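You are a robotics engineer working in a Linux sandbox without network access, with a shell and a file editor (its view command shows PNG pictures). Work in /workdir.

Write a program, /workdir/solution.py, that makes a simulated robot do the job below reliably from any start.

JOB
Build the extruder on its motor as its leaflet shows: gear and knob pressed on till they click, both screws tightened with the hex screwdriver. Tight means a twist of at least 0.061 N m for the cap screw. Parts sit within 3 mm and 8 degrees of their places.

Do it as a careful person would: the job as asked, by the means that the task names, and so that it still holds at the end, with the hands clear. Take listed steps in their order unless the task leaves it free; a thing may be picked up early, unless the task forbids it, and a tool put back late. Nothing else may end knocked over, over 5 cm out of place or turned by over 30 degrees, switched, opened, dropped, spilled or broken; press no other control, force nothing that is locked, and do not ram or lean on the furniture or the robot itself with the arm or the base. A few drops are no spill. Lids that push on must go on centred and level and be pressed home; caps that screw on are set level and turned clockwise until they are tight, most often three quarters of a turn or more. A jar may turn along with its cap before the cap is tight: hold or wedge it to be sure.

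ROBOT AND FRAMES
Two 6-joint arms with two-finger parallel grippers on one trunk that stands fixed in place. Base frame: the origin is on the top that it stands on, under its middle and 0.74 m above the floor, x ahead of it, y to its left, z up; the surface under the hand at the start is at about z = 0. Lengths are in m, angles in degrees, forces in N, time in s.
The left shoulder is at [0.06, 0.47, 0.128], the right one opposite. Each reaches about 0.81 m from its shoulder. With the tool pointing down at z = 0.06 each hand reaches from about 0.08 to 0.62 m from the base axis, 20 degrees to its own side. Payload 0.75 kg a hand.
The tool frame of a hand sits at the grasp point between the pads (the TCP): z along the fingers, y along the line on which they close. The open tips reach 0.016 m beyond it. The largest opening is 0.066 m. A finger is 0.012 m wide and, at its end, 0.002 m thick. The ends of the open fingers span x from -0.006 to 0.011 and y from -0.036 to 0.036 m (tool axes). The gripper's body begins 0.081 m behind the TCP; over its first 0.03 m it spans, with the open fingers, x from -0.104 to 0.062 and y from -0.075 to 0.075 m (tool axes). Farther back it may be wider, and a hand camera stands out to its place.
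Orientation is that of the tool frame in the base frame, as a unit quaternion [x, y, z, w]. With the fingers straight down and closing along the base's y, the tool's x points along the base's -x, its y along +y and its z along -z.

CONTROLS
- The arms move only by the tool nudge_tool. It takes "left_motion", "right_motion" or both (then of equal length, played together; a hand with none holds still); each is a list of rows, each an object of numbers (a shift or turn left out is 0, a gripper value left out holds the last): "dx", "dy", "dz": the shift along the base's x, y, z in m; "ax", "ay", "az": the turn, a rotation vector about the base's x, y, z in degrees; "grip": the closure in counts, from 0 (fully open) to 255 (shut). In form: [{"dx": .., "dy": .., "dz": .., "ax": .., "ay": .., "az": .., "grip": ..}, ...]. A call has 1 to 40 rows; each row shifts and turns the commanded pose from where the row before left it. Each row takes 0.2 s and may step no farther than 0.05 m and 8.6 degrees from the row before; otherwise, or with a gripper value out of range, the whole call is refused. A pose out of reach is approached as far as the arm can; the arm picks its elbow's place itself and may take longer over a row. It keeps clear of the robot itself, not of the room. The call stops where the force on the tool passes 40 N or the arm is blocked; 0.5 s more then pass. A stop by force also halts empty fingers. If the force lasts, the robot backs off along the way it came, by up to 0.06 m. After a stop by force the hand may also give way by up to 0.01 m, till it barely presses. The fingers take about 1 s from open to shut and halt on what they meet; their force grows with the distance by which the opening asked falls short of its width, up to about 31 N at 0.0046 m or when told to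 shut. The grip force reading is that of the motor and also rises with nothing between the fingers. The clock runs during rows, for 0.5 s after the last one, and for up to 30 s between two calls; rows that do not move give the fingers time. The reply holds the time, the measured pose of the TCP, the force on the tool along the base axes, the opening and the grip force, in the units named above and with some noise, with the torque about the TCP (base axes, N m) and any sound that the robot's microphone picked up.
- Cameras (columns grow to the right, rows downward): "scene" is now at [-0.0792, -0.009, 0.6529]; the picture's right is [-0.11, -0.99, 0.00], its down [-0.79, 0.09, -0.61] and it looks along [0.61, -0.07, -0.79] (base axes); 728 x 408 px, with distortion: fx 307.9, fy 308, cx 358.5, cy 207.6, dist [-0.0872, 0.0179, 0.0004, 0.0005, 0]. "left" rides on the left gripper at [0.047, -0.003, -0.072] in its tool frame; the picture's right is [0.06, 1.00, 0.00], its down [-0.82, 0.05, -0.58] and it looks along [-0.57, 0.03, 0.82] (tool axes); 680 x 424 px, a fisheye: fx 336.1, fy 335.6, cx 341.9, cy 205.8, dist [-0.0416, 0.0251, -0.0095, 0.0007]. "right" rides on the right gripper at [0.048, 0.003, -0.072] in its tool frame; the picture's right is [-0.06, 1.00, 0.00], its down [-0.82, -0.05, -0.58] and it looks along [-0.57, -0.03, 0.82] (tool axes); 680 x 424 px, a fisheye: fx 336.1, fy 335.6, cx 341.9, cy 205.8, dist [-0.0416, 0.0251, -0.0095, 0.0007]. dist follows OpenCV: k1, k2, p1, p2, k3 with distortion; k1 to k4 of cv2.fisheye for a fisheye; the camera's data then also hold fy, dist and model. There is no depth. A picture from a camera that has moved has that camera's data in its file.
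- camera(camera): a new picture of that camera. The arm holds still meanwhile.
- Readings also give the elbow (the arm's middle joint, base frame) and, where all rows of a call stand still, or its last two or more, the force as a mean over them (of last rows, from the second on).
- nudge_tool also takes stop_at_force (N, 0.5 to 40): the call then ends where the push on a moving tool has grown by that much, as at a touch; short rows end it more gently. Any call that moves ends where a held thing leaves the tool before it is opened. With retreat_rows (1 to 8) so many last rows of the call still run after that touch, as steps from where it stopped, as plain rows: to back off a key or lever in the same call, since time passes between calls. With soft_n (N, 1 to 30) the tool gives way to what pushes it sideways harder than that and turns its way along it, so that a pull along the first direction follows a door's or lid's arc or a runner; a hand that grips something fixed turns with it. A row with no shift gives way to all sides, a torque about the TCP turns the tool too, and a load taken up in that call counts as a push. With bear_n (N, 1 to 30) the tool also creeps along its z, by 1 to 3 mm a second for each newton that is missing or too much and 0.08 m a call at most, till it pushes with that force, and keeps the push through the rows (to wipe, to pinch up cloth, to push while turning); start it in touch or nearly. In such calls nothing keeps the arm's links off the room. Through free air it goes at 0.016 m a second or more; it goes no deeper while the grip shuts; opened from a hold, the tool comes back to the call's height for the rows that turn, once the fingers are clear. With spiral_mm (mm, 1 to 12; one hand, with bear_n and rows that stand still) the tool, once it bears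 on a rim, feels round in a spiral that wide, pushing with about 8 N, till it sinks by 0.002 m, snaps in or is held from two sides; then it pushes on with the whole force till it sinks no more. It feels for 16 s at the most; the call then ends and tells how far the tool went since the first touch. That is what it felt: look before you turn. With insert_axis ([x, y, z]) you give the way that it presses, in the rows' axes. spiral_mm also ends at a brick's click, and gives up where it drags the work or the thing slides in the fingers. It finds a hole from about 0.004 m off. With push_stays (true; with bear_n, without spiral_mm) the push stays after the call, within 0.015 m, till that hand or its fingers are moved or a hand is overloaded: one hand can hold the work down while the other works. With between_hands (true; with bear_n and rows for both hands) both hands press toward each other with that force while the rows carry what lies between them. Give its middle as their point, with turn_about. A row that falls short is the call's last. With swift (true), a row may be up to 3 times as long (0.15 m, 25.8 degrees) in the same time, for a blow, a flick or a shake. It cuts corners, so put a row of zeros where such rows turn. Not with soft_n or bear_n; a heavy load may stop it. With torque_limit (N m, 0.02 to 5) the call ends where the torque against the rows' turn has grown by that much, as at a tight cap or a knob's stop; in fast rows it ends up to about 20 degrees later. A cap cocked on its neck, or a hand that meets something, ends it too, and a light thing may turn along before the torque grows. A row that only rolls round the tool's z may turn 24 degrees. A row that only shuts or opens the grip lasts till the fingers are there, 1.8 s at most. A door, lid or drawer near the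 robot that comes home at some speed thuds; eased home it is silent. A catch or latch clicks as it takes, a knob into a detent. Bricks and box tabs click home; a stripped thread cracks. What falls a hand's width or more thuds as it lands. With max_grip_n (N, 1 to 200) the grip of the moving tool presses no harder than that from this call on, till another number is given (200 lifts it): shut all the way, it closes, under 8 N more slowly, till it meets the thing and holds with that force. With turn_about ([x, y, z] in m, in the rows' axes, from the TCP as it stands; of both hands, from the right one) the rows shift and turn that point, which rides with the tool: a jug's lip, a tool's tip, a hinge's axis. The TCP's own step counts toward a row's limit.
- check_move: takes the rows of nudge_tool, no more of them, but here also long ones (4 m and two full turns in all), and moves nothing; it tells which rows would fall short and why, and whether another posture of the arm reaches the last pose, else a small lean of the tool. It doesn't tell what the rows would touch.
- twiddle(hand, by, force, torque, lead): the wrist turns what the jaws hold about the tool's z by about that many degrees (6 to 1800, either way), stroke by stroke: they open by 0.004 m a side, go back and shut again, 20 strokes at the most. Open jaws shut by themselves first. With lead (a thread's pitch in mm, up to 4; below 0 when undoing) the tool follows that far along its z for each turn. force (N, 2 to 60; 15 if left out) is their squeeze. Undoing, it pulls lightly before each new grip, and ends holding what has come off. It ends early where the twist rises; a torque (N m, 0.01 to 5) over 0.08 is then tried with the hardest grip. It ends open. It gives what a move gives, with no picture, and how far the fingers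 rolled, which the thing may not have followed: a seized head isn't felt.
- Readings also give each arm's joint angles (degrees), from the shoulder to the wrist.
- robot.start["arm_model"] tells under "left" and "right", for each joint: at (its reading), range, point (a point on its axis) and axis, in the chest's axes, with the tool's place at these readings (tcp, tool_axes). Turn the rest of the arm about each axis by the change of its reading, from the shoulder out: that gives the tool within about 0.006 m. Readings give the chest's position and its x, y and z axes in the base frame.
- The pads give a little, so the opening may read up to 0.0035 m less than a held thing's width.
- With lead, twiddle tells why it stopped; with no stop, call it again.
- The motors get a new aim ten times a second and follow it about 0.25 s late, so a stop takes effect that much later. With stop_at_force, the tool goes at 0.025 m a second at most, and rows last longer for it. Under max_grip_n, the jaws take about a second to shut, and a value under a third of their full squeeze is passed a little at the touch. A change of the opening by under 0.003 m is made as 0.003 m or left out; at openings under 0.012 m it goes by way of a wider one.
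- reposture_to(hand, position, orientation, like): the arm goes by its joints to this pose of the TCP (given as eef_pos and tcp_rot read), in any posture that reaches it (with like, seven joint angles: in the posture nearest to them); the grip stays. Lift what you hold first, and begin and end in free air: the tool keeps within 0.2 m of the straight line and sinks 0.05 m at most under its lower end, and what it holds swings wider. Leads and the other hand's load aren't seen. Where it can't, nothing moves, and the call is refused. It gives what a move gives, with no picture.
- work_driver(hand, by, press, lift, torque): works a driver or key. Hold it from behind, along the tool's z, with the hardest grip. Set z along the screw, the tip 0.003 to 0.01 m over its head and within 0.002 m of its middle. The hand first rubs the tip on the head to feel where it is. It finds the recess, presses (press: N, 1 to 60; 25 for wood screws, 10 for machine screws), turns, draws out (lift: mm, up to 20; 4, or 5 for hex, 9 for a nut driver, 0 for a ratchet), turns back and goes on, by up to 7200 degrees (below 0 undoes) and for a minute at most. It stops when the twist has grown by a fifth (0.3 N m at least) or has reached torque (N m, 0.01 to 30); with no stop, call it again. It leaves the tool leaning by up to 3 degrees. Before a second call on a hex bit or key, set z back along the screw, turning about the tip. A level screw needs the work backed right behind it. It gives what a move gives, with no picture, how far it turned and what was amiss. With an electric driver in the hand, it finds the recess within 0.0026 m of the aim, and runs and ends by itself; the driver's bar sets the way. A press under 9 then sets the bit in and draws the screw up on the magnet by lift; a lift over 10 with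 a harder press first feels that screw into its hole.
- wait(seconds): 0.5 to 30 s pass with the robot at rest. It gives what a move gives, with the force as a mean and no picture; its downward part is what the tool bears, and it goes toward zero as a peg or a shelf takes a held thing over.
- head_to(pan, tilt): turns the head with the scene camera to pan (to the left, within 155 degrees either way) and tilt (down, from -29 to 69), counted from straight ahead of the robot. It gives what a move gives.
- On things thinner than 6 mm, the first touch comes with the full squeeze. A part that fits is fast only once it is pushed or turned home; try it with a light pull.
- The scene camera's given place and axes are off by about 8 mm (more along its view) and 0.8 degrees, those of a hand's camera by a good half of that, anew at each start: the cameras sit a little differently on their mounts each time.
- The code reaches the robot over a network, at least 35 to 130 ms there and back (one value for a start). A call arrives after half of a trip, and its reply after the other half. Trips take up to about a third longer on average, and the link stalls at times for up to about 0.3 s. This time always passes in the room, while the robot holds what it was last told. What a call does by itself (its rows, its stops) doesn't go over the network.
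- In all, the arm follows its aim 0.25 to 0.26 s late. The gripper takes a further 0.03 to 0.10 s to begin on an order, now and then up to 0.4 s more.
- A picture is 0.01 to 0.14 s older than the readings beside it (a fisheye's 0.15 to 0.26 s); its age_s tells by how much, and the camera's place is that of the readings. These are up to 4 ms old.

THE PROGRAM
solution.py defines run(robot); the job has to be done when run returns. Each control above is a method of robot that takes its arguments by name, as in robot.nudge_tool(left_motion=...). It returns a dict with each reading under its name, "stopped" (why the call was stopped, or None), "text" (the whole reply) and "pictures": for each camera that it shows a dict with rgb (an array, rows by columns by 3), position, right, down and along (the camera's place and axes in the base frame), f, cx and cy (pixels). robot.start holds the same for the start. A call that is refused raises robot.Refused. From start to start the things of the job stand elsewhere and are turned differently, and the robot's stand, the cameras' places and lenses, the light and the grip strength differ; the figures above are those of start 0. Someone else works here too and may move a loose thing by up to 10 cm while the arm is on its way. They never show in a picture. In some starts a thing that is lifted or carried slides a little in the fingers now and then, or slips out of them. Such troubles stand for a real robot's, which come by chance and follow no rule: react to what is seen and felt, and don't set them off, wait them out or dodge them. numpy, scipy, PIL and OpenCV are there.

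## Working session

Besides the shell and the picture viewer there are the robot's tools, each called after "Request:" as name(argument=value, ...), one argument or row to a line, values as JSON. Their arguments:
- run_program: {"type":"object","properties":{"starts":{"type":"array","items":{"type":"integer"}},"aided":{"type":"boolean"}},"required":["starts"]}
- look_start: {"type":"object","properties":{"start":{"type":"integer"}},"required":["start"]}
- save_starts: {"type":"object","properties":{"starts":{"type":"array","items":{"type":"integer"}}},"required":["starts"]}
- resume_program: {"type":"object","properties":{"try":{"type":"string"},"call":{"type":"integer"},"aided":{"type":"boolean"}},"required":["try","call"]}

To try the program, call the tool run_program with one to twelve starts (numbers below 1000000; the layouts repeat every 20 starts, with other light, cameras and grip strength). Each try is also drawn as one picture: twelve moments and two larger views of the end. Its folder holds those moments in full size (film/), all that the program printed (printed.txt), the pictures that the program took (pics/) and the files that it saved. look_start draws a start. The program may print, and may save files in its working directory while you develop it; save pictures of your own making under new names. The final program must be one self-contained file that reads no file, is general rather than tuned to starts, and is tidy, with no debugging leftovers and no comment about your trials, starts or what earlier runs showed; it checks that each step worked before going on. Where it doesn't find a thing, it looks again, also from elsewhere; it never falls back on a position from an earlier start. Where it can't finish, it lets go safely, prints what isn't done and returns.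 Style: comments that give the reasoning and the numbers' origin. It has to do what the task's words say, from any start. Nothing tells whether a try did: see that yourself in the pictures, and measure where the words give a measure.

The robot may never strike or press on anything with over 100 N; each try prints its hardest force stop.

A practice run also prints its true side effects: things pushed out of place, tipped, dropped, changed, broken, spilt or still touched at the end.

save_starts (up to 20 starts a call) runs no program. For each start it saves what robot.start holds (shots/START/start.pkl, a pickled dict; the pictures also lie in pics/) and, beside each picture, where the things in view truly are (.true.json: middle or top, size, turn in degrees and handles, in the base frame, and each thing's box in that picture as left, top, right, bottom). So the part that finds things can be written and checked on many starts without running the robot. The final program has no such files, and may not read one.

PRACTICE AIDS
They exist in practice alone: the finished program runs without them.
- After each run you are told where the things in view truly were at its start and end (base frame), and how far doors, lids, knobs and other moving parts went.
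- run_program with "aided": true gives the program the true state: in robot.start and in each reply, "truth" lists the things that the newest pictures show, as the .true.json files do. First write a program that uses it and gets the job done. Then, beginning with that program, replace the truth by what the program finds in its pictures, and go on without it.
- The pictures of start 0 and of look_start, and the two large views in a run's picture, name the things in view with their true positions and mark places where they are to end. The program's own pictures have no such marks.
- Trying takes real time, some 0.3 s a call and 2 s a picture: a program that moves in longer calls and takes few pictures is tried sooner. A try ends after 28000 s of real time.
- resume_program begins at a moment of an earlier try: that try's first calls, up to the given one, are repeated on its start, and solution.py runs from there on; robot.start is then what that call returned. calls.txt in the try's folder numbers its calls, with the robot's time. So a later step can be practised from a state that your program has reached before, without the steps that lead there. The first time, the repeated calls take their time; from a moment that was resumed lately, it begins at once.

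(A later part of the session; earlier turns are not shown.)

Request:
run_program(
  starts=[20,21,22,23,25,27,29,30,31,34,37,44],
)

```text
start 20: the program ran to its end; ended at 1915 s after 1244 calls; force stops 0; side effects: none; picture: runs/033_start20/film.png
truly, at the start (base frame, m): extruder body middle [0.194, 0.198, 0.011], turned 122.0 degrees; pivot bush middle [0.176, -0.125, 0.008], turned -98.0 degrees; tension lever middle [0.178, -0.06, 0.007], turned 172.0 degrees; idler bearing middle [0.347, -0.175, 0.004], turned 35.0 degrees; extruder cover middle [0.258, 0.056, 0.007], turned -93.0 degrees; pressure spring middle [0.293, -0.184, 0.005], turned 12.0 degrees; cap screw middle [0.345, -0.25, 0.022], turned 90.0 degrees; cap screw middle [0.345, -0.284, 0.022], turned 90.0 degrees; drive gear middle [0.194, 0.001, 0.007], turned -158.0 degrees; feed knob middle [0.307, -0.401, 0.007], turned 174.0 degrees; hex screwdriver middle [0.343, -0.331, 0.076], turned -90.0 degrees; extruder leaflet middle [0.508, 0.002, 0.133], turned -94.0 degrees; spent cartridge middle [0.292, 0.285, 0.028], turned -78.0 degrees; spring rest middle [0.245, -0.32, 0.003], turned -90.0 degrees; fan hood middle [0.39, 0.38, 0.02], turned -96.0 degrees; new cartridge middle [0.261, 0.383, 0.028], turned -155.0 degrees
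truly, at the end (base frame, m): extruder body middle [0.29, -0.08, 0.071], turned -91.0 degrees; pivot bush middle [0.314, -0.103, 0.074], turned -134.0 degrees; tension lever middle [0.303, -0.076, 0.073], turned -88.0 degrees; idler bearing middle [0.291, -0.102, 0.075], turned 26.0 degrees; extruder cover middle [0.29, -0.08, 0.089], turned -91.0 degrees; pressure spring middle [0.295, -0.059, 0.071], turned 92.0 degrees; cap screw middle [0.267, -0.104, 0.073], turned -15.0 degrees; cap screw middle [0.267, -0.056, 0.073], turned -152.0 degrees; drive gear middle [0.29, -0.08, 0.074], turned 142.0 degrees; feed knob middle [0.29, -0.08, 0.095], turned -97.0 degrees; hex screwdriver middle [0.347, -0.329, 0.076], turned -91.0 degrees; new cartridge middle [0.261, 0.383, 0.028], turned -155.0 degrees; spent cartridge middle [0.292, 0.285, 0.028], turned -78.0 degrees; spring rest middle [0.245, -0.32, 0.003], turned -90.0 degrees; fan hood middle [0.39, 0.38, 0.02], turned -96.0 degrees; filter tub middle [0.28, 0.54, 0.033], turned -90.0 degrees
Trying again to tighten a screw: the driver has turned in the fingers
Trying again to tighten a screw: the driver has turned in the fingers
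Trying again to tighten a screw: the driver has turned in the fingers
Trying again to tighten a screw: the driver has turned in the fingers
Trying again to tighten a screw: the driver has turned in the fingers
Trying again to tighten a screw: the driver has turned in the fingers
Trying again to tighten a screw: the screw binds before its head is down
Built.
sim 1914 s, 1244 calls, 188 pictures, cpu 177 s

start 21: the program ran to its end; ended at 1703 s after 1042 calls; force stops 0; side effects: none; picture: runs/033_start21/film.png
truly, at the start (base frame, m): extruder body middle [0.41, 0.085, 0.011], turned 72.0 degrees; pivot bush middle [0.303, -0.2, 0.008], turned -126.0 degrees; tension lever middle [0.491, 0.241, 0.007], turned 89.0 degrees; idler bearing middle [0.397, -0.172, 0.004], turned 57.0 degrees; extruder cover middle [0.108, 0.062, 0.007], turned 148.0 degrees; pressure spring middle [0.346, -0.383, 0.005], turned 66.0 degrees; cap screw middle [0.395, -0.25, 0.022], turned 90.0 degrees; cap screw middle [0.395, -0.284, 0.022], turned 90.0 degrees; drive gear middle [0.479, -0.007, 0.007], turned 169.0 degrees; feed knob middle [0.453, -0.207, 0.007], turned -131.0 degrees; spent cartridge middle [0.342, 0.285, 0.028], turned -78.0 degrees; hex screwdriver middle [0.393, -0.331, 0.076], turned -90.0 degrees; extruder leaflet middle [0.618, -0.042, 0.133], turned -92.0 degrees; new cartridge middle [0.311, 0.383, 0.028], turned -155.0 degrees; spring rest middle [0.295, -0.32, 0.003], turned -90.0 degrees; fan hood middle [0.44, 0.38, 0.02], turned -96.0 degrees
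truly, at the end (base frame, m): extruder body middle [0.34, -0.081, 0.071], turned -90.0 degrees; pivot bush middle [0.364, -0.104, 0.074], turned -94.0 degrees; tension lever middle [0.353, -0.076, 0.073], turned -88.0 degrees; idler bearing middle [0.34, -0.102, 0.075], turned 45.0 degrees; extruder cover middle [0.34, -0.081, 0.089], turned -90.0 degrees; pressure spring middle [0.344, -0.06, 0.071], turned -90.0 degrees; cap screw middle [0.317, -0.103, 0.073], turned 71.0 degrees; cap screw middle [0.317, -0.057, 0.073], turned -77.0 degrees; drive gear middle [0.34, -0.08, 0.074], turned 106.0 degrees; feed knob middle [0.34, -0.08, 0.095], turned 170.0 degrees; hex screwdriver middle [0.396, -0.329, 0.076], turned -90.0 degrees; new cartridge middle [0.311, 0.383, 0.028], turned -155.0 degrees; spent cartridge middle [0.342, 0.285, 0.028], turned -78.0 degrees; spring rest middle [0.295, -0.32, 0.003], turned -90.0 degrees; fan hood middle [0.44, 0.38, 0.02], turned -96.0 degrees; filter tub middle [0.33, 0.54, 0.033], turned -90.0 degrees
Built.
sim 1702 s, 1042 calls, 152 pictures, cpu 129 s

start 22: the program ran to its end; ended at 466 s after 282 calls; force stops 0; side effects: none; picture: runs/033_start22/film.png
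truly, at the start (base frame, m): extruder body middle [0.206, 0.043, 0.011], turned 143.0 degrees; pivot bush middle [0.407, 0.047, 0.008], turned 16.0 degrees; tension lever middle [0.184, -0.112, 0.007], turned -13.0 degrees; idler bearing middle [0.398, -0.13, 0.004], turned -71.0 degrees; extruder cover middle [0.358, 0.253, 0.007], turned 175.0 degrees; pressure spring middle [0.45, -0.005, 0.005], turned 74.0 degrees; cap screw middle [0.395, -0.2, 0.022], turned 90.0 degrees; cap screw middle [0.395, -0.234, 0.022], turned 90.0 degrees; drive gear middle [0.343, 0.081, 0.007], turned 169.0 degrees; feed knob middle [0.42, -0.058, 0.007], turned 17.0 degrees; hex screwdriver middle [0.393, -0.281, 0.076], turned -90.0 degrees; spring rest middle [0.295, -0.27, 0.003], turned -90.0 degrees; spent cartridge middle [0.342, 0.336, 0.028], turned -78.0 degrees; extruder leaflet middle [0.609, 0.034, 0.133], turned -86.0 degrees; new cartridge middle [0.311, 0.433, 0.028], turned -155.0 degrees; fan hood middle [0.44, 0.43, 0.02], turned -96.0 degrees
truly, at the end (base frame, m): extruder body middle [0.34, -0.03, 0.071], turned -90.0 degrees; pivot bush middle [0.363, -0.054, 0.074], turned 55.0 degrees; tension lever middle [0.353, -0.025, 0.073], turned -90.0 degrees; idler bearing middle [0.398, -0.13, 0.004], turned -71.0 degrees; extruder cover middle [0.358, 0.253, 0.007], turned 175.0 degrees; pressure spring middle [0.45, -0.005, 0.005], turned 74.0 degrees; cap screw middle [0.395, -0.2, 0.022], turned 90.0 degrees; cap screw middle [0.395, -0.234, 0.022], turned 90.0 degrees; drive gear middle [0.343, 0.081, 0.007], turned 169.0 degrees; feed knob middle [0.42, -0.058, 0.007], turned 17.0 degrees; hex screwdriver middle [0.393, -0.281, 0.076], turned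 -90.0 degrees; spent cartridge middle [0.342, 0.336, 0.028], turned -78.0 degrees; new cartridge middle [0.311, 0.433, 0.028], turned -155.0 degrees; spring rest middle [0.295, -0.27, 0.003], turned -90.0 degrees; fan hood middle [0.44, 0.43, 0.02], turned -96.0 degrees; filter tub middle [0.33, 0.59, 0.033], turned -90.0 degrees
Trying again to put in the lever: the lever slipped out of the fingers
Trying again to put in the spring: the fingers cannot get at the spring
Trying again to put in the spring: the fingers cannot get at the spring
Trying again to put in the spring: the fingers cannot get at the spring
Trying again to put in the spring: the fingers cannot get at the spring
Trying again to put in the spring: the fingers cannot get at the spring
Trying again to put in the spring: the fingers cannot get at the spring
Trying again to put in the spring: the fingers cannot get at the spring
Trying again to put in the spring: the fingers cannot get at the spring
Giving up at step 5: could not put in the spring.
sim 466 s, 282 calls, 52 pictures, cpu 56 s

start 23: the program ran to its end; ended at 2330 s after 1509 calls; force stops 0; side effects: none; picture: runs/033_start23/film.png
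truly, at the start (base frame, m): extruder body middle [0.446, 0.072, 0.011], turned 121.0 degrees; pivot bush middle [0.457, -0.104, 0.008], turned 7.0 degrees; tension lever middle [0.358, 0.242, 0.007], turned -79.0 degrees; idler bearing middle [0.459, -0.162, 0.004], turned 175.0 degrees; extruder cover middle [0.451, 0.371, 0.007], turned -153.0 degrees; pressure spring middle [0.376, 0.172, 0.005], turned -122.0 degrees; cap screw middle [0.395, -0.1, 0.022], turned 90.0 degrees; cap screw middle [0.395, -0.134, 0.022], turned 90.0 degrees; drive gear middle [0.448, 0.199, 0.007], turned -101.0 degrees; feed knob middle [0.275, -0.116, 0.007], turned -11.0 degrees; hex screwdriver middle [0.393, -0.181, 0.076], turned -90.0 degrees; spring rest middle [0.295, -0.17, 0.003], turned -90.0 degrees; spent cartridge middle [0.342, 0.436, 0.028], turned -78.0 degrees; extruder leaflet middle [0.611, 0.077, 0.133], turned -92.0 degrees; new cartridge middle [0.311, 0.533, 0.028], turned -155.0 degrees
truly, at the end (base frame, m): extruder body middle [0.339, 0.07, 0.071], turned -90.0 degrees; tension lever middle [0.353, 0.075, 0.073], turned -89.0 degrees; idler bearing middle [0.341, 0.049, 0.075], turned -34.0 degrees; extruder cover middle [0.34, 0.07, 0.089], turned -90.0 degrees; cap screw middle [0.316, 0.047, 0.073], turned 170.0 degrees; cap screw middle [0.316, 0.094, 0.073], turned 135.0 degrees; feed knob middle [0.34, 0.07, 0.095], turned 65.0 degrees; hex screwdriver middle [0.396, -0.178, 0.076], turned -90.0 degrees; spent cartridge middle [0.342, 0.436, 0.028], turned -78.0 degrees; spring rest middle [0.295, -0.17, 0.003], turned -90.0 degrees; new cartridge middle [0.311, 0.533, 0.028], turned -155.0 degrees; fan hood middle [0.44, 0.53, 0.02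], turned -96.0 degrees
Trying again to put in the spring: the spring has turned in the fingers
Trying again to put in the spring: the spring does not go in
Trying again to put in the screw: the screw has turned in the fingers
Trying again to put in the screw: the screw has turned in the fingers
Trying again to put in the screw: the screw has turned in the fingers
Trying again to put in the screw: the screw has turned in the fingers
Trying again to put in the screw: the screw has turned in the fingers
Trying again to tighten a screw: the driver has turned in the fingers
Trying again to tighten a screw: the screw binds before its head is down
Built.
sim 2330 s, 1509 calls, 216 pictures, cpu 218 s

start 25: the program ran to its end; ended at 2683 s after 1686 calls; force stops 0; side effects: none; picture: runs/033_start25/film.png
truly, at the start (base frame, m): extruder body middle [0.414, -0.122, 0.011], turned -161.0 degrees; pivot bush middle [0.336, 0.194, 0.008], turned 156.0 degrees; tension lever middle [0.207, 0.241, 0.007], turned 134.0 degrees; idler bearing middle [0.378, 0.144, 0.004], turned 22.0 degrees; extruder cover middle [0.35, 0.065, 0.007], turned -163.0 degrees; pressure spring middle [0.246, -0.211, 0.005], turned 21.0 degrees; cap screw middle [0.395, -0.2, 0.022], turned 90.0 degrees; cap screw middle [0.395, -0.234, 0.022], turned 90.0 degrees; drive gear middle [0.525, -0.276, 0.007], turned -105.0 degrees; feed knob middle [0.144, -0.06, 0.007], turned -67.0 degrees; hex screwdriver middle [0.393, -0.281, 0.076], turned -90.0 degrees; extruder leaflet middle [0.569, 0.098, 0.133], turned -90.0 degrees; spring rest middle [0.295, -0.27, 0.003], turned -90.0 degrees; spent cartridge middle [0.342, 0.335, 0.028], turned -78.0 degrees;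 new cartridge middle [0.311, 0.433, 0.028], turned -155.0 degrees; fan hood middle [0.44, 0.43, 0.02], turned -96.0 degrees
truly, at the end (base frame, m): extruder body middle [0.34, -0.03, 0.071], turned -90.0 degrees; tension lever middle [0.352, -0.025, 0.073], turned -89.0 degrees; idler bearing middle [0.34, -0.051, 0.075], turned 55.0 degrees; extruder cover middle [0.34, -0.031, 0.089], turned -90.0 degrees; cap screw middle [0.317, -0.053, 0.073], turned 87.0 degrees; cap screw middle [0.317, -0.007, 0.073], turned -108.0 degrees; feed knob middle [0.34, -0.03, 0.095], turned -143.0 degrees; hex screwdriver middle [0.394, -0.278, 0.076], turned -90.0 degrees; spent cartridge middle [0.342, 0.335, 0.028], turned -78.0 degrees; new cartridge middle [0.311, 0.433, 0.028], turned -155.0 degrees; spring rest middle [0.295, -0.27, 0.003], turned -90.0 degrees; fan hood middle [0.44, 0.43, 0.02], turned -96.0 degrees; filter tub middle [0.33, 0.59, 0.033], turned -90.0 degrees
Trying again to tighten a screw: the screw does not get tight
Built.
sim 2683 s, 1686 calls, 173 pictures, cpu 141 s

start 27: the program ran to its end; ended at 884 s after 550 calls; force stops 10, the hardest at 45 N; side effects: none; picture: runs/033_start27/film.png
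truly, at the start (base frame, m): extruder body middle [0.338, 0.132, 0.011], turned 120.0 degrees; pivot bush middle [0.188, -0.122, 0.008], turned -179.0 degrees; tension lever middle [0.219, 0.036, 0.007], turned -18.0 degrees; idler bearing middle [0.231, -0.338, 0.004], turned -80.0 degrees; extruder cover middle [0.27, -0.17, 0.007], turned -101.0 degrees; pressure spring middle [0.48, -0.107, 0.005], turned 105.0 degrees; cap screw middle [0.395, -0.25, 0.022], turned 90.0 degrees; cap screw middle [0.395, -0.284, 0.022], turned 90.0 degrees; drive gear middle [0.463, -0.142, 0.007], turned -4.0 degrees; feed knob middle [0.342, -0.374, 0.007], turned 103.0 degrees; hex screwdriver middle [0.393, -0.331, 0.076], turned -90.0 degrees; spring rest middle [0.295, -0.32, 0.003], turned -90.0 degrees; spent cartridge middle [0.342, 0.285, 0.028], turned -78.0 degrees; extruder leaflet middle [0.621, -0.063, 0.133], turned -91.0 degrees; new cartridge middle [0.311, 0.383, 0.028], turned -155.0 degrees; fan hood middle [0.44, 0.38, 0.02], turned -96.0 degrees
truly, at the end (base frame, m): extruder body middle [0.339, -0.08, 0.071], turned -90.0 degrees; pivot bush middle [0.364, -0.103, 0.074], turned 154.0 degrees; tension lever middle [0.357, -0.074, 0.073], turned -97.0 degrees; idler bearing middle [0.231, -0.338, 0.004], turned -80.0 degrees; extruder cover middle [0.27, -0.17, 0.007], turned -101.0 degrees; pressure spring middle [0.342, -0.059, 0.077], turned -104.0 degrees; cap screw middle [0.395, -0.25, 0.022], turned 90.0 degrees; cap screw middle [0.395, -0.284, 0.022], turned 90.0 degrees; drive gear middle [0.34, -0.08, 0.075], turned -3.0 degrees; feed knob middle [0.342, -0.374, 0.007], turned 103.0 degrees; hex screwdriver middle [0.393, -0.331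, 0.076], turned -90.0 degrees; new cartridge middle [0.311, 0.383, 0.028], turned -155.0 degrees; spent cartridge middle [0.342, 0.285, 0.028], turned -78.0 degrees; spring rest middle [0.295, -0.32, 0.003], turned -90.0 degrees; fan hood middle [0.44, 0.38, 0.02], turned -96.0 degrees; filter tub middle [0.33, 0.54, 0.033], turned -90.0 degrees
Trying again to put in the body: the body is not where it was
Trying again to put in the body: the body is not where it was
Trying again to put in the bush: the bush has turned too far in the fingers
Trying again to put in the bush: the fingers shut to 23.5 mm on the bush
Trying again to press the gear on: stopped in row 7 (right hand): the force on the tool passed its limit at 42 N (the readings are from after the stop); the commanded pose is now the measured one
Trying again to press the gear on: stopped in row 7 (right hand): the force on the tool passed its limit at 42 N (the readings are from after the stop); the commanded pose is now the measured one
Trying again to press the gear on: stopped in row 7 (right hand): the force on the tool passed its limit at 42 N (the readings are from after the stop); the commanded pose is now the measured one
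Trying again to press the gear on: stopped in row 7 (right hand): the force on the tool passed its limit at 45 N (the readings are from after the stop); the commanded pose is now the measured one
Trying again to press the gear on: stopped in row 7 (right hand): the force on the tool passed its limit at 44 N (the readings are from after the stop); the commanded pose is now the measured one
Trying again to press the gear on: stopped in row 7 (right hand): the force on the tool passed its limit at 44 N (the readings are from after the stop); the commanded pose is now the measured one
Trying again to press the gear on: stopped in row 7 (right hand): the force on the tool passed its limit at 41 N (the readings are from after the stop); the commanded pose is now the measured one
Trying again to press the gear on: stopped in row 7 (right hand): the force on the tool passed its limit at 41 N (the readings are from after the stop); the commanded pose is now the measured one
Giving up at step 8: could not press the gear on.
sim 884 s, 550 calls, 85 pictures, cpu 76 s

start 29: the program ran to its end; ended at 450 s after 279 calls; force stops 0; side effects: none; picture: runs/033_start29/film.png
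truly, at the start (base frame, m): extruder body middle [0.342, 0.231, 0.011], turned 127.0 degrees; pivot bush middle [0.423, 0.093, 0.008], turned 20.0 degrees; tension lever middle [0.213, 0.133, 0.007], turned -31.0 degrees; idler bearing middle [0.447, 0.011, 0.004], turned 24.0 degrees; extruder cover middle [0.348, 0.332, 0.007], turned -29.0 degrees; pressure spring middle [0.335, -0.089, 0.005], turned 57.0 degrees; cap screw middle [0.395, -0.1, 0.022], turned 90.0 degrees; cap screw middle [0.395, -0.134, 0.022], turned 90.0 degrees; drive gear middle [0.401, -0.252, 0.007], turned 77.0 degrees; feed knob middle [0.216, 0.009, 0.007], turned -139.0 degrees; hex screwdriver middle [0.393, -0.181, 0.076], turned -90.0 degrees; spring rest middle [0.295, -0.17, 0.003], turned -90.0 degrees; spent cartridge middle [0.342, 0.435, 0.028], turned -78.0 degrees; extruder leaflet middle [0.619, 0.19, 0.133], turned -92.0 degrees; new cartridge middle [0.311, 0.533, 0.028], turned -155.0 degrees
truly, at the end (base frame, m): extruder body middle [0.34, 0.07, 0.071], turned -90.0 degrees; pivot bush middle [0.363, 0.046, 0.074], turned -97.0 degrees; tension lever middle [0.353, 0.075, 0.073], turned -91.0 degrees; idler bearing middle [0.447, 0.011, 0.004], turned 24.0 degrees; extruder cover middle [0.348, 0.332, 0.007], turned -29.0 degrees; pressure spring middle [0.345, 0.09, 0.071], turned -90.0 degrees; cap screw middle [0.395, -0.1, 0.022], turned 90.0 degrees; cap screw middle [0.395, -0.134, 0.022], turned 90.0 degrees; drive gear middle [0.401, -0.252, 0.007], turned 77.0 degrees; feed knob middle [0.216, 0.009, 0.007], turned -139.0 degrees; hex screwdriver middle [0.393, -0.181, 0.076], turned -90.0 degrees; spent cartridge middle [0.342, 0.435, 0.028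], turned -78.0 degrees; spring rest middle [0.295, -0.17, 0.003], turned -90.0 degrees; new cartridge middle [0.311, 0.533, 0.028], turned -155.0 degrees; fan hood middle [0.44, 0.53, 0.02], turned -96.0 degrees
Trying again to put in the spring: the spring is not in its place
Trying again to put in the spring: the fingers cannot get at the spring
Trying again to put in the spring: the fingers cannot get at the spring
Trying again to put in the spring: the fingers cannot get at the spring
Trying again to put in the spring: the fingers cannot get at the spring
Trying again to put in the spring: the fingers cannot get at the spring
Trying again to put in the spring: the fingers cannot get at the spring
Trying again to put in the spring: the fingers cannot get at the spring
Giving up at step 5: could not put in the spring.
sim 450 s, 279 calls, 54 pictures, cpu 65 s

start 30: the program ran to its end; ended at 737 s after 445 calls; force stops 0; side effects: none; picture: runs/033_start30/film.png
truly, at the start (base frame, m): extruder body middle [0.207, 0.148, 0.011], turned 55.0 degrees; pivot bush middle [0.115, -0.057, 0.008], turned -48.0 degrees; tension lever middle [0.3, 0.153, 0.007], turned 102.0 degrees; idler bearing middle [0.196, -0.193, 0.004], turned 61.0 degrees; extruder cover middle [0.445, 0.13, 0.007], turned 92.0 degrees; pressure spring middle [0.446, -0.16, 0.005], turned -37.0 degrees; cap screw middle [0.395, -0.25, 0.022], turned 90.0 degrees; cap screw middle [0.395, -0.284, 0.022], turned 90.0 degrees; drive gear middle [0.272, -0.001, 0.007], turned -163.0 degrees; feed knob middle [0.454, -0.22, 0.007], turned 157.0 degrees; spent cartridge middle [0.342, 0.286, 0.028], turned -78.0 degrees; new cartridge middle [0.311, 0.383,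 0.028], turned -155.0 degrees; hex screwdriver middle [0.393, -0.331, 0.076], turned -90.0 degrees; fan hood middle [0.44, 0.38, 0.02], turned -96.0 degrees; spring rest middle [0.295, -0.32, 0.003], turned -90.0 degrees; extruder leaflet middle [0.601, -0.153, 0.133], turned -87.0 degrees
truly, at the end (base frame, m): extruder body middle [0.34, -0.079, 0.071], turned -90.0 degrees; pivot bush middle [0.363, -0.103, 0.074], turned -78.0 degrees; tension lever middle [0.353, -0.075, 0.073], turned -90.0 degrees; idler bearing middle [0.196, -0.193, 0.004], turned 61.0 degrees; extruder cover middle [0.445, 0.13, 0.007], turned 92.0 degrees; pressure spring middle [0.344, -0.059, 0.071], turned -90.0 degrees; cap screw middle [0.395, -0.25, 0.022], turned 90.0 degrees; cap screw middle [0.395, -0.284, 0.022], turned 90.0 degrees; drive gear middle [0.288, -0.008, 0.008], turned -106.0 degrees; feed knob middle [0.454, -0.22, 0.007], turned 157.0 degrees; hex screwdriver middle [0.393, -0.331, 0.076], turned -90.0 degrees; new cartridge middle [0.311, 0.383, 0.028], turned -155.0 degrees; spent cartridge middle [0.342, 0.286, 0.028], turned -78.0 degrees; spring rest middle [0.295, -0.32, 0.003], turned -90.0 degrees; fan hood middle [0.44, 0.38, 0.02], turned -96.0 degrees; filter tub middle [0.33, 0.54, 0.033], turned -90.0 degrees
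Trying again to put in the lever: the lever has turned in the fingers
Trying again to put in the gear: the gear slipped out of the fingers
Trying again to put in the gear: the fingers shut to 30.8 mm on the gear
Trying again to put in the gear: the fingers shut to 30.6 mm on the gear
Trying again to put in the gear: the fingers shut to 30.6 mm on the gear
Trying again to put in the gear: the gear is not where it was
Trying again to put in the gear: the fingers shut to 30.4 mm on the gear
Trying again to put in the gear: the fingers shut to 30.6 mm on the gear
Trying again to put in the gear: the fingers shut to 30.6 mm on the gear
Giving up at step 7: could not put in the gear.
sim 737 s, 445 calls, 88 pictures, cpu 84 s

start 31: the program ran to its end; ended at 2193 s after 1305 calls; force stops 0; side effects: none; picture: runs/033_start31/film.png
truly, at the start (base frame, m): extruder body middle [0.169, -0.063, 0.011], turned -103.0 degrees; pivot bush middle [0.343, -0.123, 0.008], turned -158.0 degrees; tension lever middle [0.139, 0.142, 0.007], turned -79.0 degrees; idler bearing middle [0.283, -0.082, 0.004], turned 89.0 degrees; extruder cover middle [0.276, 0.179, 0.007], turned -6.0 degrees; pressure spring middle [0.17, -0.149, 0.005], turned -116.0 degrees; cap screw middle [0.345, -0.15, 0.022], turned 90.0 degrees; cap screw middle [0.345, -0.184, 0.022], turned 90.0 degrees; drive gear middle [0.22, -0.138, 0.007], turned 159.0 degrees; feed knob middle [0.393, 0.058, 0.007], turned -149.0 degrees; hex screwdriver middle [0.343, -0.231, 0.076], turned -90.0 degrees; extruder leaflet middle [0.55, 0.101, 0.133], turned -86.0 degrees; spring rest middle [0.245, -0.22, 0.003], turned -90.0 degrees; spent cartridge middle [0.292, 0.386, 0.028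], turned -78.0 degrees; new cartridge middle [0.261, 0.483, 0.028], turned -155.0 degrees; fan hood middle [0.39, 0.48, 0.02], turned -96.0 degrees
truly, at the end (base frame, m): extruder body middle [0.29, 0.02, 0.071], turned -90.0 degrees; tension lever middle [0.303, 0.024, 0.073], turned -89.0 degrees; idler bearing middle [0.29, -0.002, 0.075], turned -179.0 degrees; extruder cover middle [0.291, 0.019, 0.089], turned -90.0 degrees; cap screw middle [0.267, -0.003, 0.073], turned 38.0 degrees; cap screw middle [0.266, 0.044, 0.073], turned -95.0 degrees; feed knob middle [0.29, 0.02, 0.095], turned -28.0 degrees; hex screwdriver middle [0.344, -0.228, 0.076], turned -90.0 degrees; spent cartridge middle [0.292, 0.386, 0.028], turned -78.0 degrees; new cartridge middle [0.261, 0.483, 0.028], turned -155.0 degrees; spring rest middle [0.245, -0.22, 0.003], turned -90.0 degrees; fan hood middle [0.39, 0.48, 0.02], turned -96.0 degrees; filter tub middle [0.28, 0.64, 0.033], turned -90.0 degrees
Trying again to put in the spring: the spring is not where it was
Trying again to put in the screw: the screw does not go in
Trying again to put in the screw: the screw has turned in the fingers
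Built.
sim 2193 s, 1305 calls, 185 pictures, cpu 193 s

start 34: the program ran to its end; ended at 1654 s after 1102 calls; force stops 0; side effects: none; picture: runs/033_start34/film.png
truly, at the start (base frame, m): extruder body middle [0.111, -0.047, 0.011], turned 175.0 degrees; pivot bush middle [0.168, -0.043, 0.008], turned -167.0 degrees; tension lever middle [0.366, 0.018, 0.007], turned -56.0 degrees; idler bearing middle [0.399, -0.238, 0.004], turned 71.0 degrees; extruder cover middle [0.3, 0.117, 0.007], turned -80.0 degrees; pressure spring middle [0.416, -0.114, 0.005], turned 3.0 degrees; cap screw middle [0.345, -0.3, 0.022], turned 90.0 degrees; cap screw middle [0.345, -0.334, 0.022], turned 90.0 degrees; drive gear middle [0.271, -0.252, 0.007], turned 74.0 degrees; feed knob middle [0.112, -0.281, 0.007], turned -35.0 degrees; hex screwdriver middle [0.343, -0.381, 0.076], turned -90.0 degrees; spring rest middle [0.245, -0.37, 0.003], turned -90.0 degrees; spent cartridge middle [0.292, 0.235, 0.028], turned -78.0 degrees; extruder leaflet middle [0.567, -0.076, 0.133], turned -90.0 degrees; new cartridge middle [0.261, 0.333, 0.028], turned -155.0 degrees; fan hood middle [0.39, 0.33, 0.02], turned -96.0 degrees
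truly, at the end (base frame, m): extruder body middle [0.29, -0.13, 0.071], turned -89.0 degrees; tension lever middle [0.305, -0.125, 0.073], turned -92.0 degrees; idler bearing middle [0.291, -0.151, 0.075], turned 118.0 degrees; extruder cover middle [0.29, -0.13, 0.089], turned -90.0 degrees; cap screw middle [0.267, -0.154, 0.073], turned 71.0 degrees; cap screw middle [0.267, -0.107, 0.073], turned 121.0 degrees; drive gear middle [0.29, -0.13, 0.074], turned 136.0 degrees; feed knob middle [0.29, -0.13, 0.095], turned -95.0 degrees; hex screwdriver middle [0.342, -0.381, 0.076], turned -90.0 degrees; new cartridge middle [0.261, 0.333, 0.028], turned -155.0 degrees; spent cartridge middle [0.292, 0.235, 0.028], turned -78.0 degrees; spring rest middle [0.245, -0.37, 0.003], turned -90.0 degrees; filter tub middle [0.28, 0.49, 0.033], turned -90.0 degrees; fan hood middle [0.39, 0.33, 0.02], turned -96.0 degrees; fume filter leaflet middle [0.559, 0.49, 0.133], turned -90.0 degrees
Trying again to put in the bush: the bush is not where it was
Trying again to put in the screw: the screw does not go in
Trying again to put in the screw: the screw has turned in the fingers
Trying again to tighten a screw: the driver has turned in the fingers
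Built.
sim 1654 s, 1102 calls, 174 pictures, cpu 140 s

start 37: the program ran to its end; ended at 1641 s after 995 calls; force stops 0; side effects: none; picture: runs/033_start37/film.png
truly, at the start (base frame, m): extruder body middle [0.318, 0.055, 0.011], turned -11.0 degrees; pivot bush middle [0.414, -0.203, 0.008], turned 170.0 degrees; tension lever middle [0.098, 0.054, 0.007], turned 69.0 degrees; idler bearing middle [0.252, -0.248, 0.004], turned -175.0 degrees; extruder cover middle [0.161, -0.124, 0.007], turned 27.0 degrees; pressure spring middle [0.183, -0.189, 0.005], turned 71.0 degrees; cap screw middle [0.345, -0.25, 0.022], turned 90.0 degrees; cap screw middle [0.345, -0.284, 0.022], turned 90.0 degrees; drive gear middle [0.364, -0.077, 0.007], turned -120.0 degrees; feed knob middle [0.23, -0.2, 0.007], turned 71.0 degrees; hex screwdriver middle [0.343, -0.331, 0.076], turned -90.0 degrees; fume filter leaflet middle [0.558, 0.54, 0.133], turned -90.0 degrees; fan hood middle [0.39, 0.38, 0.02], turned -96.0 degrees; filter tub middle [0.28, 0.54, 0.033], turned -90.0 degrees; new cartridge middle [0.261, 0.383, 0.028], turned -155.0 degrees; spring rest middle [0.245, -0.32, 0.003], turned -90.0 degrees
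truly, at the end (base frame, m): extruder body middle [0.29, -0.08, 0.071], turned -90.0 degrees; pivot bush middle [0.313, -0.104, 0.074], turned 139.0 degrees; tension lever middle [0.302, -0.076, 0.073], turned -89.0 degrees; idler bearing middle [0.29, -0.102, 0.075], turned 92.0 degrees; extruder cover middle [0.29, -0.081, 0.089], turned -89.0 degrees; pressure spring middle [0.294, -0.059, 0.071], turned 90.0 degrees; cap screw middle [0.267, -0.103, 0.073], turned 103.0 degrees; cap screw middle [0.267, -0.056, 0.073], turned 138.0 degrees; drive gear middle [0.29, -0.08, 0.074], turned -127.0 degrees; feed knob middle [0.29, -0.08, 0.095], turned -18.0 degrees; hex screwdriver middle [0.347, -0.328, 0.076], turned -90.0 degrees; new cartridge middle [0.261, 0.383, 0.028], turned -155.0 degrees; spent cartridge middle [0.292, 0.286, 0.028], turned -78.0 degrees; spring rest middle [0.245, -0.32, 0.003], turned -90.0 degrees; fan hood middle [0.39, 0.38, 0.02], turned -96.0 degrees; filter tub middle [0.28, 0.54, 0.033], turned -90.0 degrees
Built.
sim 1641 s, 995 calls, 157 pictures, cpu 150 s

start 44: the program ran to its end; ended at 1725 s after 1103 calls; force stops 9, the hardest at 47 N; side effects: ex cover is still touched; picture: runs/033_start44/film.png
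truly, at the start (base frame, m): extruder body middle [0.324, 0.141, 0.011], turned 174.0 degrees; pivot bush middle [0.074, -0.127, 0.008], turned 9.0 degrees; tension lever middle [0.39, 0.006, 0.007], turned -40.0 degrees; idler bearing middle [0.134, -0.334, 0.004], turned 63.0 degrees; extruder cover middle [0.152, 0.146, 0.007], turned 110.0 degrees; pressure spring middle [0.177, -0.295, 0.005], turned 156.0 degrees; cap screw middle [0.345, -0.2, 0.022], turned 90.0 degrees; cap screw middle [0.345, -0.234, 0.022], turned 90.0 degrees; drive gear middle [0.194, 0.081, 0.007], turned 159.0 degrees; feed knob middle [0.065, -0.239, 0.007], turned 37.0 degrees; hex screwdriver middle [0.343, -0.281, 0.076], turned -90.0 degrees; spring rest middle [0.245, -0.27, 0.003], turned -90.0 degrees; spent cartridge middle [0.292, 0.336, 0.028], turned -78.0 degrees; extruder leaflet middle [0.555, 0.049, 0.133], turned -88.0 degrees; new cartridge middle [0.261, 0.433, 0.028], turned -155.0 degrees; fan hood middle [0.39, 0.43, 0.02], turned -96.0 degrees
truly, at the end (base frame, m): extruder body middle [0.289, -0.03, 0.071], turned -89.0 degrees; pivot bush middle [0.314, -0.053, 0.074], turned -59.0 degrees; tension lever middle [0.303, -0.025, 0.073], turned -89.0 degrees; idler bearing middle [0.291, -0.052, 0.076], turned 127.0 degrees; extruder cover middle [0.177, 0.321, 0.307], turned -89.0 degrees; pressure spring middle [0.294, -0.009, 0.071], turned -89.0 degrees; cap screw middle [0.345, -0.2, 0.022], turned 90.0 degrees; cap screw middle [0.345, -0.234, 0.022], turned 90.0 degrees; drive gear middle [0.29, -0.03, 0.074], turned 28.0 degrees; feed knob middle [0.065, -0.239, 0.007], turned 37.0 degrees; hex screwdriver middle [0.343, -0.281, 0.076], turned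 -90.0 degrees; spent cartridge middle [0.292, 0.336, 0.028], turned -78.0 degrees; new cartridge middle [0.261, 0.433, 0.028], turned -155.0 degrees; spring rest middle [0.245, -0.27, 0.003], turned -90.0 degrees; fan hood middle [0.39, 0.43, 0.02], turned -96.0 degrees; filter tub middle [0.28, 0.59, 0.033], turned -90.0 degrees
Trying again to put in the body: the body is not where it was
Trying again to put in the bush: the bush does not go in
Trying again to put in the bush: the bush does not go in
Trying again to put in the bush: the bush does not go in
Trying again to put in the bush: the bush is not in its place
Trying again to put in the bush: the fingers cannot get at the bush
Trying again to put in the bush: the fingers cannot get at the bush
Trying again to put in the bush: the fingers cannot get at the bush
Trying again to put in the cover: stopped in row 15 (left hand): the force on the tool passed its limit at 40 N (the readings are from after the stop); the commanded pose is now the measured one
Trying again to put in the cover: stopped in row 6 (left hand): the force on the tool passed its limit at 46 N (the readings are from after the stop); the commanded pose is now the measured one
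Trying again to put in the cover: stopped in row 5 (left hand): the force on the tool passed its limit at 47 N (the readings are from after the stop); the commanded pose is now the measured one
Trying again to put in the cover: stopped in row 6 (left hand): the force on the tool passed its limit at 46 N (the readings are from after the stop); the commanded pose is now the measured one
Trying again to put in the cover: stopped in row 6 (left hand): the force on the tool passed its limit at 47 N (the readings are from after the stop); the commanded pose is now the measured one
Trying again to put in the cover: stopped in row 6 (left hand): the force on the tool passed its limit at 47 N (the readings are from after the stop); the commanded pose is now the measured one
Trying again to put in the cover: stopped in row 5 (left hand): the force on the tool passed its limit at 46 N (the readings are from after the stop); the commanded pose is now the measured one
Trying again to put in the cover: stopped in row 6 (left hand): the force on the tool passed its limit at 42 N (the readings are from after the stop); the commanded pose is now the measured one
Giving up at step 12: could not put in the cover.
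sim 1725 s, 1103 calls, 155 pictures, cpu 112 s
```

```bash
cd /workdir; ls; ls src dev; wc -l src/*; cat dev/make.sh; cat dev/lg.sh
```

```text
dev
pics
runs
shots
solution.py
src
start0
dev:
70_old.py
a.png
a1.png
a2.png
aid.py
an1.py
b.png
ba0.py
ba1.py
base.py
bundle.py
c.png
cam.py
cleartest.py
col.py
droop.py
droop2.py
droop3.py
dry.py
dyn.py
dyn2.py
ed.py
exp1.py
exp2.py
exp3.py
exp4.py
exp5.py
exp6.py
exp7.py
fing.py
fing2.py
fing3.py
fing4.py
gn.py
h1.py
h2.py
held.py
hold.pkl
hold.py
hold2.py
kin0.pkl
kin0.py
kin1.py
kin2.py
kin3.py
kin4.pkl
kin4.py
kin5.py
kin6.py
kin7.pkl
kin7.py
kin8.py
lay.py
lay2.py
lg.sh
lib.py
m0.png
m12.png
m18.png
m6.png
make.sh
masks.py
mont.py
mot.py
n1.py
p2.py
parts.py
pick.py
plantest.py
r1.txt
r2.txt
raw.py
raw2.py
raw3.py
raws.py
refit.py
refit2.py
res.py
show.py
src_old
state.py
t1.py
t2.py
t3.py
t4.py
t5.py
t6.py
t7.py
tr.py
wrap.py
z1.py
zoom.py

src:
10_math.py
15_arm.py
20_shape.py
30_view.py
40_parts.py
45_world.py
50_servo.py
55_chart.py
60_cell.py
65_kit.py
70_handle.py
80_build.py
    93 src/10_math.py
    72 src/15_arm.py
   147 src/20_shape.py
   235 src/30_view.py
    87 src/40_parts.py
   107 src/45_world.py
   193 src/50_servo.py
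    73 src/55_chart.py
   237 src/60_cell.py
   205 src/65_kit.py
   271 src/70_handle.py
   320 src/80_build.py
  2040 total
#!/bin/bash
cd /workdir; cat src/*.py > solution.py; for f in "$@"; do cat dev/$f.py >> solution.py; done; python3 -c "exec(open('solution.py').read())"
#!/bin/bash
# compact log: no per-fit lines
grep -v '  see \|  fingers\|stops so far: [0-9]*, the hardest at [0-9]* N$\|CHECKPOINT\|   ends' /workdir/runs/$1/log.txt | sed 's/  */ /g; s/\[ /[/g' | sed -E "s/^\[[0-9]+ t[0-9]+ (p[0-9]+)\]/\1/; s/(\.[0-9])[0-9]/\1/g" | cut -c1-${2:-150}
```

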